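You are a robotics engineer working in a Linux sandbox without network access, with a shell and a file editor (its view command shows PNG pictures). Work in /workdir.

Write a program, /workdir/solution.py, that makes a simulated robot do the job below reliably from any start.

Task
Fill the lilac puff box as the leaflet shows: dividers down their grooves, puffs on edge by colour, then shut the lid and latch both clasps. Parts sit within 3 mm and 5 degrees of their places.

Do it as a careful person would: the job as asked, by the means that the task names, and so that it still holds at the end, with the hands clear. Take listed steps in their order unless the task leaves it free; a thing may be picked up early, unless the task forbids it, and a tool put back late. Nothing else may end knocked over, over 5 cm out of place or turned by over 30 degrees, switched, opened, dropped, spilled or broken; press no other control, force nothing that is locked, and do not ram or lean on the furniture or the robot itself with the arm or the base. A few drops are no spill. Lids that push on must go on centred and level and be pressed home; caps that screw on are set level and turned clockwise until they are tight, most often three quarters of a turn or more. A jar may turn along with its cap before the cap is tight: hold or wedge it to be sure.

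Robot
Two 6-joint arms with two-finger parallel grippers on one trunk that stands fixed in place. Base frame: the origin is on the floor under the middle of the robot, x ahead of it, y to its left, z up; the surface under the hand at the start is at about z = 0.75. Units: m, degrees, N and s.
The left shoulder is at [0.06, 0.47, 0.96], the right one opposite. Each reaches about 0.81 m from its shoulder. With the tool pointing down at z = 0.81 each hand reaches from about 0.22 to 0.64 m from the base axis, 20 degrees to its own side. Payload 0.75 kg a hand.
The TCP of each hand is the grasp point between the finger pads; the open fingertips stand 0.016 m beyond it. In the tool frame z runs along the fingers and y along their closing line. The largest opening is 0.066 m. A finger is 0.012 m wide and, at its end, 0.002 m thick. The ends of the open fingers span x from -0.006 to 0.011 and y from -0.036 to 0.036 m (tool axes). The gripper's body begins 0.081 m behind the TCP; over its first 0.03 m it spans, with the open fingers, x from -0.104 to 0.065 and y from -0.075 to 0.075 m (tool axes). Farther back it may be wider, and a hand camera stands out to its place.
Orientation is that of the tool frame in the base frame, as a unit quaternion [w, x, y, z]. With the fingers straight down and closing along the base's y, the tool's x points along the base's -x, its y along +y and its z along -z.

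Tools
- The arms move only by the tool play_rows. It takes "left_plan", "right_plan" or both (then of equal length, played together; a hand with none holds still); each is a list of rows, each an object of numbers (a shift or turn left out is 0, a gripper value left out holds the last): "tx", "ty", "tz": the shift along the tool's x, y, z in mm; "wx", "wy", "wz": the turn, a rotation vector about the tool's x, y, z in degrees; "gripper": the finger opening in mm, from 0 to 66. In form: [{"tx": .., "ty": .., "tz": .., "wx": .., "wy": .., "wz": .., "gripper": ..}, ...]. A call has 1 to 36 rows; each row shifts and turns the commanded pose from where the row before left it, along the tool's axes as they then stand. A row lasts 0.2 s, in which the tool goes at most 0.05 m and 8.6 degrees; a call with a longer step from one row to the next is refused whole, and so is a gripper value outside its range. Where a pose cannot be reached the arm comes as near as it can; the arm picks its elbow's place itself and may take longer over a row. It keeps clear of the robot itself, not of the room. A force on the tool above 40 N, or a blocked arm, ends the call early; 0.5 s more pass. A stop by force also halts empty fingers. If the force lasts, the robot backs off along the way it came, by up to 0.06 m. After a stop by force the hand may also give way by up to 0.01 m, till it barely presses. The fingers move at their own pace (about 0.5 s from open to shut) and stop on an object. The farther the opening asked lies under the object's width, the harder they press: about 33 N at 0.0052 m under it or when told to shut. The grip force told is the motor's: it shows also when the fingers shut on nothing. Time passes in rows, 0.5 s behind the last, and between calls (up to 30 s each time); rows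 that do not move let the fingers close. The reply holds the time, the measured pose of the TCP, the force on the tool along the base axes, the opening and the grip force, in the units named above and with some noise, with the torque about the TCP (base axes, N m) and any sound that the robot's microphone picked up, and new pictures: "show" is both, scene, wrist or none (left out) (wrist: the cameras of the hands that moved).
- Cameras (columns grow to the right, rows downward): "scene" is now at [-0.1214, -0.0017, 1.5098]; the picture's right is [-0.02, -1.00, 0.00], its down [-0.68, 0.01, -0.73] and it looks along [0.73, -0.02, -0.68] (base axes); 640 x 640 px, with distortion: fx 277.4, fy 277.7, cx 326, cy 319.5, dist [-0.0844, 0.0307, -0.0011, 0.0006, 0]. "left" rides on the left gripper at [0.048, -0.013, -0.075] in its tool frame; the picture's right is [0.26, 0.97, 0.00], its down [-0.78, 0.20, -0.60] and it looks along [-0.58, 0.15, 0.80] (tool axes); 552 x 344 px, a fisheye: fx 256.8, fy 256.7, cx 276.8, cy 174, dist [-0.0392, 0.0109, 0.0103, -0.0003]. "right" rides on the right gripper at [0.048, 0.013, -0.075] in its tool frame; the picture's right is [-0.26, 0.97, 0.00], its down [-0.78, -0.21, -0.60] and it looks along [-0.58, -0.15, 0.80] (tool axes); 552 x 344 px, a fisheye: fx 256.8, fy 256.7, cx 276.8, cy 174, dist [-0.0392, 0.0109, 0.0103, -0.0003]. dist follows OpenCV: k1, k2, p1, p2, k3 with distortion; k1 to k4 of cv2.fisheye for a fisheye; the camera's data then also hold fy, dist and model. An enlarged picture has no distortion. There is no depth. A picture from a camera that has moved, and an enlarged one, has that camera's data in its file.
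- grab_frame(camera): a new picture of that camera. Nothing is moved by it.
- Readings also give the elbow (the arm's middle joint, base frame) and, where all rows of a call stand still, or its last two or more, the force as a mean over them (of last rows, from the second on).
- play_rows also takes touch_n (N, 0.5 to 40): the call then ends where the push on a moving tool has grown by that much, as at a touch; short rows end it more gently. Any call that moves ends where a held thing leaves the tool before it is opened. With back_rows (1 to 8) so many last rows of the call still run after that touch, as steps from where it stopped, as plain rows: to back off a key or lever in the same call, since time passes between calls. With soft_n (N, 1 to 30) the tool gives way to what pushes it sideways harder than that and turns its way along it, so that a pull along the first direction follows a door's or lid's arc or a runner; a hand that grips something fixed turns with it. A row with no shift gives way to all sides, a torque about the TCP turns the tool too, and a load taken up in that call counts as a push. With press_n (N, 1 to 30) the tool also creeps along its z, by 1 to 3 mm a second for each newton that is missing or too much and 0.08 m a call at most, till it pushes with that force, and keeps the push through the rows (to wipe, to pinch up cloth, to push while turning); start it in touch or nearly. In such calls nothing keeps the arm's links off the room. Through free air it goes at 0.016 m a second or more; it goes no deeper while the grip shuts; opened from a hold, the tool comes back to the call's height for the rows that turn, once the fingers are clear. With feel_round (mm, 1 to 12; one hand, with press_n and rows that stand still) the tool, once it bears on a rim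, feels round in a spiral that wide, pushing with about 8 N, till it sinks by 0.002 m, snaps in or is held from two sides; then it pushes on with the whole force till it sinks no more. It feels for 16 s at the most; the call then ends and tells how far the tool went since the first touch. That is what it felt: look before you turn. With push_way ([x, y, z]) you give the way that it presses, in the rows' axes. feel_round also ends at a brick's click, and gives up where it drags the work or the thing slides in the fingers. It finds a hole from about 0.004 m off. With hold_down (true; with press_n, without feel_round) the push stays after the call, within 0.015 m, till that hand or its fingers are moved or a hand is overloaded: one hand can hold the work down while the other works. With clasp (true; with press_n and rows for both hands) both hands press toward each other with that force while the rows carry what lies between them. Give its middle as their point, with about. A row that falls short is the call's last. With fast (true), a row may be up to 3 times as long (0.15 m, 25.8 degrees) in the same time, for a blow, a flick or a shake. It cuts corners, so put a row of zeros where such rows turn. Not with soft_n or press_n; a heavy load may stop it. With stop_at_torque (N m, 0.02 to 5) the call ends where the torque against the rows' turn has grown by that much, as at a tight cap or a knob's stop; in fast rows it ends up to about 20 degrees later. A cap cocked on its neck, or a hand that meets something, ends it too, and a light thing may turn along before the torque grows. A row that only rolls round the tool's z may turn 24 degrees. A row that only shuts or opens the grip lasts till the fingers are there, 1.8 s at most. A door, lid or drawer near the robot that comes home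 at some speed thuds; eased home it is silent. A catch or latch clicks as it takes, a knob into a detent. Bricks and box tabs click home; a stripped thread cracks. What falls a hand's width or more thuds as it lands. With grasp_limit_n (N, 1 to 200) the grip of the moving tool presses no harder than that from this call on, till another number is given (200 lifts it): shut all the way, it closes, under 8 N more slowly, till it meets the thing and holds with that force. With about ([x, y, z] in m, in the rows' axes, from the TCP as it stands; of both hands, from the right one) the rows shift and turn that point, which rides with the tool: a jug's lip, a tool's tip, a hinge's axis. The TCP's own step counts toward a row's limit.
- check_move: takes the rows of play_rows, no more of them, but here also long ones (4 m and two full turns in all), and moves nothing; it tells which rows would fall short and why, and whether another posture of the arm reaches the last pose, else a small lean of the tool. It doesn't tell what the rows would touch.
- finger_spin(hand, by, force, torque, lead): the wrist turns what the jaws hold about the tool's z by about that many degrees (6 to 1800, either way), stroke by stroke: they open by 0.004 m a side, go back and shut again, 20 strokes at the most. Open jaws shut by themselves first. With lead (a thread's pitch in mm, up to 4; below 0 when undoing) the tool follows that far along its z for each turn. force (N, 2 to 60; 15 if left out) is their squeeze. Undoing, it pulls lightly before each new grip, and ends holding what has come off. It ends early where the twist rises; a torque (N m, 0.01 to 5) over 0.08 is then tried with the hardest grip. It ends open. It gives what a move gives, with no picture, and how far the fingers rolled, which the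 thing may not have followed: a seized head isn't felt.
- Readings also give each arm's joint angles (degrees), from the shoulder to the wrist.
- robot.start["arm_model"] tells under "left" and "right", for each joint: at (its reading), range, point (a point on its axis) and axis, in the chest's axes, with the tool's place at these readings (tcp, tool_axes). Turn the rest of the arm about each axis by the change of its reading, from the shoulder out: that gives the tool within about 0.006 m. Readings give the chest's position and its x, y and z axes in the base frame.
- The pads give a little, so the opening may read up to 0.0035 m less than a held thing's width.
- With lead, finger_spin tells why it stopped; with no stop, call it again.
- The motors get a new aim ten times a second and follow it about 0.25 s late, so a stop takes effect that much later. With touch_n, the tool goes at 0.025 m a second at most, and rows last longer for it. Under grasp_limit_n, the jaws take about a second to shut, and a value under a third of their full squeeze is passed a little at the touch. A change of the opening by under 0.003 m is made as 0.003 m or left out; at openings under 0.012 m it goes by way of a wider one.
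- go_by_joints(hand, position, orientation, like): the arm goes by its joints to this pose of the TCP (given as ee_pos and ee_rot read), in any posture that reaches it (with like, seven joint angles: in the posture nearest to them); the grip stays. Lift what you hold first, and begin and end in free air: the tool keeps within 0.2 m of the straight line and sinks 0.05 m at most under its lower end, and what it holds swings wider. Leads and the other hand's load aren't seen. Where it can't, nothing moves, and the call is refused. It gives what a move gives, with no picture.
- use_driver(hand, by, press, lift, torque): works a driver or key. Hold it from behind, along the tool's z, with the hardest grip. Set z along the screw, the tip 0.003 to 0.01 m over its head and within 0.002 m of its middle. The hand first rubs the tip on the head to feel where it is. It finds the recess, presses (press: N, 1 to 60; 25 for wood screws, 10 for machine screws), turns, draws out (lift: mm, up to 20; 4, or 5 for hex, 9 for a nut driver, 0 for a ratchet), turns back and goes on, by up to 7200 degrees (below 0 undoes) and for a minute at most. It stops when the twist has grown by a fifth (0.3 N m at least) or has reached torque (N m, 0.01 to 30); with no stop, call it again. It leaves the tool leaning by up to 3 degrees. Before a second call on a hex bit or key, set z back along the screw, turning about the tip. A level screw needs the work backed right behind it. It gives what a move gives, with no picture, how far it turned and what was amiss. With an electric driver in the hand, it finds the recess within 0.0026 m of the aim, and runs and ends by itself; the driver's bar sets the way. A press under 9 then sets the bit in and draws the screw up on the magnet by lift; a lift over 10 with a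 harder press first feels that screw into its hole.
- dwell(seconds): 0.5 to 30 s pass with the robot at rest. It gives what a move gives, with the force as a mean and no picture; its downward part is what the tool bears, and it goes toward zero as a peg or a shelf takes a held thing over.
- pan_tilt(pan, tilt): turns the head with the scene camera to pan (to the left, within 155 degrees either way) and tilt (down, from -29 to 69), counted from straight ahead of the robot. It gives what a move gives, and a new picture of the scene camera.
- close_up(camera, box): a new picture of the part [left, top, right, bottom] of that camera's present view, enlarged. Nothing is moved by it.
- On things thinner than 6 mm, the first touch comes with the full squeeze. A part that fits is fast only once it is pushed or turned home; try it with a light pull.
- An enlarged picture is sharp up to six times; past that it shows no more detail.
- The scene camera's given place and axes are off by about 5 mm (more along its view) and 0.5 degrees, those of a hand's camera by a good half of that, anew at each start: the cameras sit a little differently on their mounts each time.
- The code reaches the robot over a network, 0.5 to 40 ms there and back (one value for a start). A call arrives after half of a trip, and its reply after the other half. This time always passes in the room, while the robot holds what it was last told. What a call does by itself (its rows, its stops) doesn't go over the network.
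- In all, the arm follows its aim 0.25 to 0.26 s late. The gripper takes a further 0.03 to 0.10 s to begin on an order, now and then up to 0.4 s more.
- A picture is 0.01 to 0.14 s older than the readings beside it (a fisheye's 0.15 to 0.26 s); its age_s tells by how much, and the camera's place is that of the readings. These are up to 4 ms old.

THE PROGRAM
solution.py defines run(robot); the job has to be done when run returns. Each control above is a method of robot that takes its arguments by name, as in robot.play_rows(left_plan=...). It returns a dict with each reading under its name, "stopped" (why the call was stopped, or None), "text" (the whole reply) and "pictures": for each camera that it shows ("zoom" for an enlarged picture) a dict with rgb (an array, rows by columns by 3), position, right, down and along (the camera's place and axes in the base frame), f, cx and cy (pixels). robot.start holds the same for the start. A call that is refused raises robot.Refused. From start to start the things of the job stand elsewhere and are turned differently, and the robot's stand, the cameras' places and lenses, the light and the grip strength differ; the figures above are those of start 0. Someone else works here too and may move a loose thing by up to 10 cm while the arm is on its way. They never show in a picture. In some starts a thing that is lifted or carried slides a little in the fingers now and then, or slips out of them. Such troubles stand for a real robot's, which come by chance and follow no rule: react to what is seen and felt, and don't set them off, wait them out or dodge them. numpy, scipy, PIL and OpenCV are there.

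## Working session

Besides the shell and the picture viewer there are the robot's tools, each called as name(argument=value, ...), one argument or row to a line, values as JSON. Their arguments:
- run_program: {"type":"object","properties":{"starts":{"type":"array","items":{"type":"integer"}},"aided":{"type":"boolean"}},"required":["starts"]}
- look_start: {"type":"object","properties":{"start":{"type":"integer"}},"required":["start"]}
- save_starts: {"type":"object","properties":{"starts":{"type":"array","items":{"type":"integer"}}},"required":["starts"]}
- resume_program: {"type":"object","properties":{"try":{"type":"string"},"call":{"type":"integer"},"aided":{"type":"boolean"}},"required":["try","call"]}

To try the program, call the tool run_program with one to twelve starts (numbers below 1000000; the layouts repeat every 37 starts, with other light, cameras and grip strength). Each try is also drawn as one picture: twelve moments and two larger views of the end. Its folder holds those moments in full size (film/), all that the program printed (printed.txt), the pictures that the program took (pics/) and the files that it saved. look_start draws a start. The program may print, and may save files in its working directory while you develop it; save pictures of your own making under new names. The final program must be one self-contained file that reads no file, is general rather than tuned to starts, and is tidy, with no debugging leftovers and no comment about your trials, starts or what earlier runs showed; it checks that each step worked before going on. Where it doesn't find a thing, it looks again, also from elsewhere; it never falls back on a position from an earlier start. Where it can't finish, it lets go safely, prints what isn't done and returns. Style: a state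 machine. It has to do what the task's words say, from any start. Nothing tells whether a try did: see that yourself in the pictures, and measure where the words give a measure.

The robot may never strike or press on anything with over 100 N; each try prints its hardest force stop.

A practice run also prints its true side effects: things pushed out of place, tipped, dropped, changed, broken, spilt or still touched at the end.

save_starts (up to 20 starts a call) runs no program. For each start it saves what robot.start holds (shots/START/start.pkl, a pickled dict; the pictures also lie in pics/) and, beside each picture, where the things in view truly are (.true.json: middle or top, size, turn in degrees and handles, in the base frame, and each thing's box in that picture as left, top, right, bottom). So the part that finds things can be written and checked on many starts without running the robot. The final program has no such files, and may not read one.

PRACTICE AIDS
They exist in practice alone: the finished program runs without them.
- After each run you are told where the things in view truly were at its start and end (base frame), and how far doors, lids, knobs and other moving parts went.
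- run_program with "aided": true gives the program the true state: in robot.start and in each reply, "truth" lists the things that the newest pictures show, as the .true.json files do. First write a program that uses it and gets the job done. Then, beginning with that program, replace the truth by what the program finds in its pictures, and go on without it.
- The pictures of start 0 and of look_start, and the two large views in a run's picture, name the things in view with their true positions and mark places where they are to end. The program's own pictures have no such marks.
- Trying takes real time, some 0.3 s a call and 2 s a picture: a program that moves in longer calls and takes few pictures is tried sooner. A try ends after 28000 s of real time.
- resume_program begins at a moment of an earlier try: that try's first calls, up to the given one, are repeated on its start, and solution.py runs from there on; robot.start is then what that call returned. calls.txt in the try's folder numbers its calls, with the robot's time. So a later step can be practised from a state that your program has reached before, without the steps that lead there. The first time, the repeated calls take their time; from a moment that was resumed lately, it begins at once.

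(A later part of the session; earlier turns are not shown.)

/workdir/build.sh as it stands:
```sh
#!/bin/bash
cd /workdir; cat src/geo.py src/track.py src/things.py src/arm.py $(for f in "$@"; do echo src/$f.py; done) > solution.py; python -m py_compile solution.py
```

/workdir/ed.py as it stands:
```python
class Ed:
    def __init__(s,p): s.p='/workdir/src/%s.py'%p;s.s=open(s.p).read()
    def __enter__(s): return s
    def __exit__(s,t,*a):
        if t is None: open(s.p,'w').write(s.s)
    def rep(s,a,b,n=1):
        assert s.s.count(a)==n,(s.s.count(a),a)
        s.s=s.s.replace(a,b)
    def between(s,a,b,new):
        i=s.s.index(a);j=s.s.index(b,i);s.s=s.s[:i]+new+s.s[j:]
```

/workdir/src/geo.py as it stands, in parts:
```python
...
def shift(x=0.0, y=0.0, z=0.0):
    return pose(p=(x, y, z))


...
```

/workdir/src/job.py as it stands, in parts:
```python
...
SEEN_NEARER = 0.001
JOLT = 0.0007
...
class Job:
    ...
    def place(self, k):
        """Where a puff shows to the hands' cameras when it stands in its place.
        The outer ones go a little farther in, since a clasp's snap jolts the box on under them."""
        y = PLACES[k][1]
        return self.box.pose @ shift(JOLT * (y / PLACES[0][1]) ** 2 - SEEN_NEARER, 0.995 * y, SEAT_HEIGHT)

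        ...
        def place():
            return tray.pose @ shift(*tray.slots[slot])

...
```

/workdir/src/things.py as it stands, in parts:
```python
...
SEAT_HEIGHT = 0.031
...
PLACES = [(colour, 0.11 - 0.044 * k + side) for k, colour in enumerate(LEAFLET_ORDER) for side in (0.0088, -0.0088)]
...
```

```bash
cd /workdir && sed -n 345,560p src/job.py
```

```text
        """One that is held askew, or by an arm that reaches no free groove well, goes to the other hand."""
        arm, tips = self.arm, inv(self.arm.held) @ TIP @ DOWN
        strains = {k: arm.strain(*(self.groove(k) @ shift(z=z) @ inv(arm.held) for z in (0, 0.08)))
                   for k in range(len(GROOVES)) if k not in self.box.dividers}
        self.goal = min(strains, key=lambda k: (strains[k], -k))
        tilt = -np.degrees(np.arctan2(tips[0, 2], tips[2, 2]))
        upright = not arm.by_rim and -12 < tilt < 50 and abs(tips[0, 3]) < 0.026 and 0 < tips[2, 3] < 0.02
        log('    carry', arm.name, fmt(tips), strains)
        return self.seat_divider if upright and strains[self.goal] < 0.012 else self.pass_divider

    def seat_divider(self):
        """The near corner dips in first and draws the box along, so that the far one clears the far rim."""
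        arm, box, k = self.use(self.arm), self.box, self.goal
        self.spend('setting in divider %d' % k, 8)

        def corner_at(x, z, dip=0):
            corner = box.pose @ shift(x, GROOVES[k], z) @ turn('y', -dip)
            return corner @ shift(Divider.half[0], 0, Divider.half[2]) @ inv(arm.held)

        self.approach(box, lambda: corner_at(-0.042, 0.082, 7))
        arm.glide(corner_at(-0.0425, 0.063, 7))
        self.look(box, 0.7)
        arm.settle(corner_at(-0.0425, 0.063, 7), 0.0009)
        arm.glide(corner_at(-0.0448, 0.056, 7), corner_at(-0.0492, 0.0505, 7), step=0.003)
        arm.settle(corner_at(-0.0494, 0.0505, 7), 0.0018, 2)
        log('    drawn', fmt(inv(corner_at(-0.0494, 0.0505, 7) @ arm.held) @ arm.tool @ arm.held))
        arm.glide(corner_at(-0.0494, 0.045, 2.5), step=0.003)
        self.look(box, 0.7, needed=False)
        ends = apply(inv(self.groove(k)) @ arm.tool @ arm.held, corners_of((-0.045, 0.045), (0,), (-Divider.half[2],)))
        log('    ends', ends.ravel() * 1000)
        if arm.trust > 0.38 and np.all(np.abs(ends[:, :2]) < (0.0477, 0.0033)) and ends[:, 2].max() < 0.054 - SEAT_HEIGHT:
            for goal in (corner_at(-0.0463, 0.031), corner_at(-0.0452, 0.008)):
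                arm.glide(goal, step=0.008)
                log('    depth', fmt(inv(goal @ arm.held) @ arm.tool @ arm.held))
                if arm.short_of(goal) > 0.009:
                    break
            else:
                return self.leave_divider
        arm.rise(CRUISE)
        return self.seat_divider

    def leave_divider(self):
        """Lets go, and looks whether the divider stands down in its groove."""
        arm, box, k = self.arm, self.box, self.goal
        box.dividers.add(k)
        arm.release(0.012)
        arm.rise(0.085)
        arm.glide(pose(p=0.06 * SIDE[arm.name] * box.pose[:3, 1]) @ arm.tool, step=0.02)
        offset = box.divider_offset(self.look(box), arm.tool @ arm.mount, k)
        log('    seated', k, offset)
        if offset is None or offset > 0.0034:
            box.dividers.discard(k)
            raise Strayed(Divider(), self.groove(k), 'does not show in its groove')
        return self.choose

    def make_room(self):
        """Slides the box a little by its middle divider, if its clasps lie too near the robot for a hand to get at."""
        box, k = self.box, len(GROOVES) // 2
        self.attempts['room'] += 1

        def cost(B):
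            latches = [latching(self.arms, shift(-0.005) @ B, j)[0] for j in range(len(CLASPS))]
            return max(latches) + 6 * (B is not box.pose) + 50 * np.linalg.norm((B - box.pose)[:3, 3])

        goal = min([box.pose] + [shift(d) @ box.home for d in (0.016, 0.025, 0.034)], key=cost)
        if goal is box.pose:
            return self.choose
        log('ROOM', fmt(inv(box.pose) @ goal), cost(box.pose), cost(goal))
        arm = self.use(easiest(self.arms, self.groove(k), goal)[0])
        self.pull_divider(box, k, k)
        arm.glide(shift(z=0.002) @ goal @ inv(box.pose) @ arm.tool, step=0.004)
        moved = arm.tool @ arm.held @ shift(0, -GROOVES[k])
        box.pose = flat_pose(*moved[:2, 3], TABLE, yaw_of(moved))
        return self.leave_divider

    # ------------------------------------------------------------ states: puffs

    def place(self, k):
        """Where a puff shows to the hands' cameras when it stands in its place.
        The outer ones go a little farther in, since a clasp's snap jolts the box on under them."""
        y = PLACES[k][1]
        return self.box.pose @ shift(JOLT * (y / PLACES[0][1]) ** 2 - SEEN_NEARER, 0.995 * y, SEAT_HEIGHT)

    def placer(self, k):
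        """The arm that sets a puff in; the right one spares the hand-over."""
        costs = {arm: min(effort(arm, tilt, self.place(k)) for tilt in TILTS) for arm in self.arms}
        return self.right if costs[self.right] < costs[self.left] + 3.6 else self.left

    def free_places(self, colour=None):
        """The free places, of one colour if asked, in the order in which they are filled."""
        free = [k for k in range(len(PLACES)) if k not in self.box.puffs and colour in (None, PLACES[k][0])]
        return sorted(free, key=lambda k: (k // 2, k % 2 != (self.placer(k | 1) is self.left)))

    def known_puffs(self):
        """The colours and poses of the puffs that stand in the tray or in the box, or wait their turn beside them."""
        tray = self.tray
        known = [(tray.colours and tray.colours[j], tray.pose @ shift(*tray.slots[j])) for j in tray.full]
        known += [(stray.part.colour, stray.place) for stray in self.strays[1:] if stray.laid]
        return known + [(PLACES[k][0], self.place(k) @ T) for k, T in self.box.puffs.items()]

    def doubt_puffs(self, place, reach):
        self.doubts |= {k for k in self.box.puffs if apart(self.place(k), place) < reach}

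    def fetch_puff(self):
        """Takes a puff so turned in the fingers that it will come down on a flat of its rim."""
        arm, tray = self.use(self.right), self.tray
        arm.grip(0.028)
        if not tray.colours:
            self.overlook(tray)
        k = self.free_places()[0]
        puff, placer = Puff(PLACES[k][0]), self.placer(k)
        slot = min((j for j in tray.full if tray.colours[j] == puff.colour), default=None)
        if slot is None:
            raise Strayed(puff, tray.pose @ shift(z=SEAT_HEIGHT), 'is missing from the tray')
        direct = placer is arm
        lag = -off_flat(TRAY_RIBBON - (0 if direct else MEETING_TILTS[0] - MEETING_TILTS[1] - 3.5))

        def place():
            return tray.pose @ shift(*tray.slots[slot])

        ways = [(later + lag + n * FACET, later) for later in range(0, 45, 2) for n in (-2, -1, 0, 1)]
        tilt, later = min((way for way in ways if -10 < way[0] < 45),
                          key=lambda way: effort(arm, way[0], place()) + 2 * effort(placer, way[1], self.place(k)))
        turned = turn('y', later * direct - tilt)

        def above(P, height):
            return shift(z=height) @ pinch(P @ turned, later * direct)

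        self.approach(tray, lambda: above(place(), 0.07))
        arm.glide(above(place(), 0.025), step=0.02)
        view = self.look(tray)
        seen = arm.spot(puff, [place()], view, SEATED)
        if seen is None:
            tray.full.discard(slot)
            raise Strayed(puff, place(), 'does not show in its slot')
        P = pose(place()[:3, :3], seen[:3, 3])
        arm.glide(above(P, 0.0))
        arm.settle(above(P, 0.0), 0.0015)
        if not arm.take(puff, P @ turned):
            arm.grip(0.028)
            tray.full.discard(slot)
            raise Strayed(puff, place(), 'was missed by the fingers')
        tray.full.discard(slot)
        self.goal, puff.placer, puff.tilt = k, placer.name, later
        puff.drift = (0.0001 if direct else 0.0006, -0.0004 * SIDE[placer.name])
        return self.carry_puff

    def carry_puff(self):
        """A puff goes in only where nothing can be in its way."""
        arm, partner = self.arm, self.box.puffs.get(self.goal ^ 1, np.eye(4))
        if arm.by_rim:
            return self.pass_puff
        if not all(stray.laid for stray in self.strays):
            return self.lay_aside
        if self.doubts:
            return self.check_puffs
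        if partner[1, 3] * (-1) ** self.goal > 0.0025 or partner[1, 1] < np.cos(np.radians(7)):
            return self.lay_aside
        return self.seat_puff if arm.part.placer == arm.name else self.pass_puff

    def seat_puff(self):
        arm, puff = self.use(self.arm), self.arm.part

        def above(height):
            return self.place(self.goal) @ shift(z=height) @ inv(arm.held)

        view = self.approach(self.box, lambda: above(0.075))
        if arm.trust < 1 or (inv(arm.held) @ TIP)[2, 3] < 0.008:
            return self.lay_aside
        ribbon = puff.ribbon(view, inv(arm.mount) @ arm.held)
        log('    ribbon', ribbon)
        if ribbon is not None:
            arm.held = arm.held @ turn('y', off_flat(ribbon))
            if arm.strain(above(0.06)) > 0.009:
                arm.held = arm.held @ turn('y', FACET)
        arm.glide(above(0.06), step=0.02)
        arm.glide(above(0.03))
        return self.drop_puff

    def drop_puff(self):
        """Lets go with the fingertips level with the dividers' tops."""
        arm, k, drift = self.arm, self.goal, self.arm.part.drift

        def goal():
            tips = apply(inv(arm.held) @ TIP, [(-0.005, 0, 0), (0.005, 0, 0)])[:, 2].min()
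            drop = np.clip(RIM_HEIGHT - 0.002 - SEAT_HEIGHT - tips, 0.003, 0.013)
            return self.place(k) @ shift(-drift[0], -drift[1], drop) @ inv(arm.held)

        self.look(self.box, needed=False)
        arm.glide(goal())
        for _ in range(6):
            if arm.short_of(goal()) > 0.008:
                break
            arm.settle(goal(), 0.0008)
            arm.ease(STILL)
            self.look(self.box, needed=False)
            if arm.off_by(goal()) < 0.0011:
                break
        if np.linalg.norm((arm.tool @ arm.held - goal() @ arm.held)[:3, 3]) > 0.005:
            self.doubt_puffs(self.place(k), 0.02)
            return self.lay_aside
        log('AT', arm.name, k, fmt(inv(self.place(k)) @ arm.tool @ arm.held))
        self.box.puffs[k] = np.eye(4)
        self.doubts.add(k)
        arm.release(0.017)
        arm.rise(0.09)
        arm.wait(1.5)
        self.measure_puffs(k, self.look(self.box))
        return self.choose

    def check_puffs(self):
        """Looks at puffs that may have moved; a hand that holds another one keeps it out of the view."""
        k = min(self.doubts)
        arm, tilt = easiest(self.arms, self.place(k))
        beside = shift(y=0.035 * SIDE[arm.name] * bool(self.use(arm).part))
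        if not arm.part:
```

```bash
cd /workdir && python - <<'E'
from ed import Ed
with Ed('job') as e:
    e.rep('''        """Where a puff shows to the hands' cameras when it stands in its place.
        The outer ones go a little farther in, since a clasp's snap jolts the box on under them."""
        y = PLACES[k][1]
        return self.box.pose @ shift(JOLT * (y / PLACES[0][1]) ** 2 - SEEN_NEARER, 0.995 * y, SEAT_HEIGHT)
''','''        """Where a puff shows to the hands' cameras when it stands in its place."""
        return self.box.pose @ shift(-SEEN_NEARER, 0.995 * PLACES[k][1], SEAT_HEIGHT)
''')
    e.rep('JOLT = 0.0007\n','')
E
./build.sh job log; python t76.py 060; sed -n 560,768p src/job.py
```

```text
12 runs
final x mean [-2.69 -2.87 -2.26 -2.56 -1.75 -1.5  -1.93 -1.68 -1.73 -1.97] 
        std  [2.03 2.   1.73 1.83 1.47 1.47 0.99 1.05 1.24 1.1 ] 
        min  [-4.9 -5.3 -4.7 -5.4 -3.4 -4.1 -3.9 -3.6 -4.6 -3.7] 
        max  [ 1.2  0.4  1.4  0.3  1.8  0.8 -0.2 -0.2  0.4 -0.3]
final y mean [-0.16  0.37  0.57  0.3  -0.07 -0.24 -0.13 -0.43 -0.39 -0.48] 
        std  [1.19 1.02 0.79 0.62 0.73 0.86 0.83 0.56 0.95 0.58]
seen  x mean [-0.5  -0.5  -0.16 -0.27  0.49  0.56  0.09  0.14 -0.07 -0.38] 
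seen  y mean [-0.03  0.27  0.44  0.33 -0.03 -0.31  0.04 -0.26  0.29  0.02] 
left share   [0.92 0.92 0.75 0.75 0.58 0.58 0.5  0.5  0.17 0.17]
pre   x mean [0.74 0.33 0.66 0.16 0.91 0.91 0.41 0.24 0.16 0.16] 
pre-seen x   [1.24 0.83 0.82 0.43 0.42 0.35 0.32 0.1  0.23 0.53] 
        std  [0.63 0.62 0.63 0.57 0.67 0.7  0.55 0.28 0.52 0.47] 
final-seen y [-0.12  0.09  0.13 -0.03 -0.03  0.07 -0.18 -0.17 -0.68 -0.51] 
        std  [0.46 0.65 0.6  0.57 0.57 0.47 0.46 0.39 0.62 0.58]
left pre-seen x [ 1.26  0.83  0.76  0.5   0.36  0.27 -0.07  0.02   nan   nan] y [-0.13  0.08  0.19  0.04 -0.13  0.17  0.07  0.     nan   nan]
right pre-seen x [ nan  nan 1.   0.23 0.5  0.46 0.7  0.18 0.17 0.52] y [  nan   nan -0.03 -0.23  0.1  -0.08 -0.42 -0.35 -0.83 -0.63]
        return self.choose

    def measure_puffs(self, k, view):
        """Notes how the puffs of a compartment stand to their places; one that isn't there has strayed."""
        puffs = self.box.puffs
        for j in {k, k ^ 1} & set(puffs):
            puff, guesses = Puff(PLACES[j][0]), [puffs.pop(j)] + [shift(x) for x in (-0.011, 0.011, -0.02, 0.02)]
            seen = self.arm.spot(puff, [self.place(j) @ guess for guess in guesses], view, SEATED)
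            self.doubts.discard(j)
            if seen is None:
                self.strays.append(Strayed(puff, self.place(j) @ guesses[0], 'does not show in its place'))
            else:
                off = inv(self.place(j)) @ seen
                puffs[j] = shift(SIGHT_SLOPE * off[2, 3], 0, -off[2, 3]) @ off
            log('SEEN', self.arm.name, j, seen is not None and fmt(puffs[j]))

    def misplaced(self):
        """The puffs to set again; with each time that one was, it may come nearer to the leaflet's limit."""
        return [k for k, T in self.box.puffs.items() if T[1, 1] < np.cos(np.radians(3.8))
                or np.linalg.norm(T[:2, 3]) > min(PUFF_TOLERANCE + 0.0002 * self.attempts['setting puff %d' % k], 0.0027)]

    def lift_misplaced(self):
        """Takes a puff again by its faces, or by its rim where the fingers have found no room for that.
        It stands on a flat now, and so it will come down as it is held."""
        box, k = self.box, self.misplaced()[0]
        self.spend('setting puff %d' % k, 10)
        arm, tilt = easiest([self.placer(k)], self.place(k))
        puff, P, side = Puff(PLACES[k][0]), box.puffs[k], (-1) ** k
        top = P[1, 3] + PUFF_GRIP * P[1, 2]
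        log('CORRECT', k, fmt(P), k in self.cramped)
        if k in self.cramped:
            self.cramped.discard(k)
            self.strays.insert(0, Strayed(puff, self.place(k) @ box.puffs.pop(k), 'leaves the fingers no room'))
            self.seek_with(self.place(k))
            return self.pick_puff

        def above(height, room):
            """The grip, kept off the divider by some room."""
            return self.place(k) @ pinch(shift(P[0, 3], side * min(side * top, -room), height), tilt)

        self.use(arm).grip(0.0175)
        if (arm.tool @ TIP)[2, 3] > TABLE + 0.1 or apart(arm.tool @ TIP, self.place(k)) > 0.03:
            self.approach(box, lambda: above(0.07, 0))
        arm.glide(above(0.014, 0.0003))
        self.look(box, needed=False)
        arm.settle(above(0.014, 0.0003), 0.0008)
        self.doubt_puffs(self.place(k), 0.02)
        arm.glide(above(0.009, 0.0003), above(0.001, 0.0015), step=0.003)
        arm.settle(above(0.001, 0.0015), 0.0015, 2)
        log('    down', fmt(inv(self.place(k)) @ arm.tool @ TIP @ DOWN))
        blocked = (inv(self.place(k)) @ arm.tool @ TIP)[2, 3] > PUFF_GRIP + 0.004
        if blocked or not arm.take(puff, self.place(k) @ shift(P[0, 3]), LONE_PUFF):
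            log('    no room', blocked, arm.width)
            self.attempts['setting puff %d' % k] += 1
            self.cramped.add(k)
            divider_caught = not blocked and arm.width > LONE_PUFF
            arm.grip(0.021 if divider_caught else 0.0175)
            arm.rise(CRUISE)
            return self.choose
        del box.puffs[k]
        self.doubts.discard(k)
        self.goal, puff.placer, puff.tilt, puff.drift = k, arm.name, tilt, (0, 0)
        arm.glide(shift(z=0.012) @ arm.tool)
        return self.drop_puff

    # ------------------------------------------------------------ states: from hand to hand

    def meeting(self, giver, taker, tilt):
        """The tool pose in which a part is offered, and in the part's frame: its frame in the other hand, and that hand."""
        side, ways = SIDE[taker.name], []
        if isinstance(giver.part, Puff) and not giver.by_rim:
            place = flat_pose(0.3, 0.06 * side, 0.98, 35 * side)
            offer = pinch(place @ turn('y', -MEETING_TILTS[0]), 0)
            spin = pose((inv(offer @ giver.held) @ place @ turn('y', tilt - MEETING_TILTS[1]))[:3, :3])
            return offer, spin, pinch(spin, tilt)
        for u in RANDOM.uniform(-1, 1, (12000, 8)):
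            spin, grip = giver.part.regrip(u, tilt)
            take = hand_at(flat_pose(0.36 + 0.06 * u[3], 0.1 * u[4], 1.0, 90 * u[5]) @ turn('x', 80 * u[6]), 60 * u[7])
            offer = take @ inv(giver.held @ grip)
            giving, taking = offer[:3, 2], take[:3, 2]
            if giving[1] * side > 0.3 and giving[2] < 0.1 and taking @ (0, side, 1) < -0.7 and giving @ taking < 0.1:
                strain = giver.strain(offer, offer @ shift(z=-0.05)) + taker.strain(take, take @ shift(z=-0.1))
                strain += max(0.014 - hands_apart(giver.held @ grip, giver.width), 0)
                rolls = sum(abs(inverse(arm.name, T)[5]) for arm, T in ((giver, offer), (taker, take)))
                cost = 1000 * strain + rolls + 12 * max(giving @ taking, -0.5) + taking @ offer[:3, 0]
                ways.append((cost, offer, spin, grip))
        if not ways:
            raise Stuck('the hands find no way to meet')
        return min(ways, key=lambda way: way[0])[1:]

    def present(self, giver, taker, offer):
        """Holds a part out to the other hand; returns where it is."""
        taker.rise(CRUISE)
        taker.grip(0.03)
        taker.travel(shift(0.3, 0.25 * SIDE[taker.name], 1.04) @ DOWN)
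        giver.travel(offer)
        return giver.tool @ giver.held

    def swap(self, giver, taker, part, place):
        """One hand shuts on a part, and then the other lets go and draws back."""
        opening = 0.066 if giver.by_rim else 0.03
        if not taker.take(part, place):
            raise Trouble('the fingers shut on no %s in the hand-over' % part.name)
        given = giver.part
        giver.release(opening)
        if giver.width < opening - 0.008:
            giver.grip(0.0)
            giver.part = given
            taker.release(0.03)
            raise Trouble('the fingers of one hand lie over those of the other')
        self.arm = taker
        giver.travel(giver.tool @ shift(z=-0.05), shift(0.3, 0.4 * SIDE[giver.name], 1.0) @ DOWN)
        taker.inspect(taker.picture())

    def pass_puff(self):
        """A puff that has slid so far that the hands would get in each other's way is laid aside instead."""
        giver, taker, puff = self.arm, self.other(self.arm), self.arm.part
        self.spend('handing over a puff', 40)
        giver.rise(CRUISE)
        giver.inspect(giver.picture())
        offer, spin, grip = self.meeting(giver, taker, puff.tilt * (puff.placer == taker.name))
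        if not giver.by_rim and (giver.trust < 0.5 or hands_apart(giver.held @ grip, giver.width) < 0.013):
            return self.lay_aside
        P = self.present(giver, taker, offer)
        puff.covering = (giver.held @ form(puff, np.zeros(7)), giver.width) if giver.by_rim else None
        taker.travel(P @ grip @ shift(z=-0.1), P @ grip @ shift(z=-0.05))
        for short, wide in ((0.015, OFFERED_ANYHOW if giver.by_rim else OFFERED), (0.0, None)):
            P = taker.spot(puff, [P], taker.picture(), LOOSE, wide)
            if P is None:
                raise Trouble('the offered puff does not show')
            taker.glide(P @ grip @ shift(z=-short))
        taker.settle(P @ grip, 0.0015)
        self.swap(giver, taker, puff, P @ spin)
        return self.carry_puff

    def pass_divider(self):
        """The taking hand looks at it from aside first, where a face of it shows."""
        giver, taker = self.arm, self.other(self.arm)
        self.spend('handing over a divider', 10)
        giver.rise(CRUISE)
        offer, spin, grip = self.meeting(giver, taker, 14)
        sides = [grip @ shift(0, y, -0.05) for y in (-0.05, 0.05)]
        beside = max(sides, key=lambda T: hands_apart(giver.held @ T, giver.width))
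        P = self.present(giver, taker, offer)
        taker.travel(P @ grip @ shift(z=-0.1), P @ beside)
        P = LooseDivider().in_the_air(taker.picture_of(P, 0.7), P)
        if P is None:
            raise Trouble('the offered divider does not show')
        log('    offered', fmt(inv(giver.tool @ giver.held) @ P))
        taker.glide(P @ grip @ shift(z=-0.035), P @ grip)
        taker.settle(P @ grip, 0.001)
        self.swap(giver, taker, Divider(), P @ spin)
        return self.carry_divider

    # ------------------------------------------------------------ states: parts that have strayed

    def lay_aside(self):
        """Puts a puff down, to be taken afresh when its turn comes."""
        puff = self.arm.part
        self.strays.append(Strayed(Puff(puff.colour), self.put_back(self.use(self.arm)), 'was laid aside', laid=True))
        return self.choose

    def view_of(self, place, half):
        """A picture of a place, by which the arm also takes its bearings from the nearest thing."""
        arm, thing = self.arm, min((self.box, self.rack, self.tray), key=lambda thing: apart(thing.pose, place))
        view = arm.picture_of(place, half)
        if thing.name in arm.offsets:
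            arm.locate(thing, view)
            view.T = arm.tool @ arm.mount
        return view

    def seek_with(self, place):
        """Gets the arm that is nearest to a place ready to look there."""
        arm = self.use(min(self.arms, key=lambda arm: apart(pose(p=shoulder(arm.name)), place)))
        arm.rise(CRUISE)
        arm.grip(0.066)

    def peer(self, place, height):
        """Takes the hand's camera as nearly straight above a place as the arm allows."""
        arm = self.arm
        inward = unit((shoulder(arm.name) - place[:3, 3]) * [1, 1, 0])
        ways = []
        for yaw, tilt, short in product(range(-180, 180, 20), (-20, -5, 10), np.arange(0, 0.2, 0.015)):
            R = hand_at(turn('z', yaw), tilt)[:3, :3]
            T = pose(R, raised(place, height)[:3, 3] + short * inward - R @ arm.mount[:3, 3])
            ways.append((1000 * arm.strain(T) + 100 * short + inverse(arm.name, T)[5] ** 2, T))
        arm.travel(min(ways, key=lambda way: way[0])[1])

    def patches(self, part, view, place):
        """Where a puff's colour shows in a picture, nearest to a place first; known puffs don't count."""
        for colour, P in self.known_puffs():
            if colour == part.colour:
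                part.blank(view, inv(view.T) @ P)
        return sorted(part.patches(view), key=lambda T: apart(T, place))

    def sight(self, stray, half, wide):
        """Seeks a stray puff anywhere in a picture, or only nearby, and updates its place; tells whether it showed."""
        view, part = self.view_of(stray.place, half), stray.part
        guesses = [sighted(view.T[:3, 3], patch @ stance, floor + part.height(stance))
                   for patch in self.patches(part, view, stray.place)[:3]
                   for stance in part.stances for floor in (0.003, 0.02, 0.05)]
        seen = self.arm.spot(part, [stray.place] + guesses * (wide is ANYHOW), view, FALLEN, wide)
        if seen is not None:
            resting = self.box.floor(seen[:3, 3]) + part.height(seen)
            stray.place = seen if seen[2, 3] - TABLE > resting + 0.006 else sighted(view.T[:3, 3], seen, resting)
        log('    stray', seen is not None and fmt(inv(self.box.pose) @ stray.place), seen is not None and self.box.pose[:3, :3].T @ seen[:3, 1])
        return seen is not None

    def find_puff(self):
```

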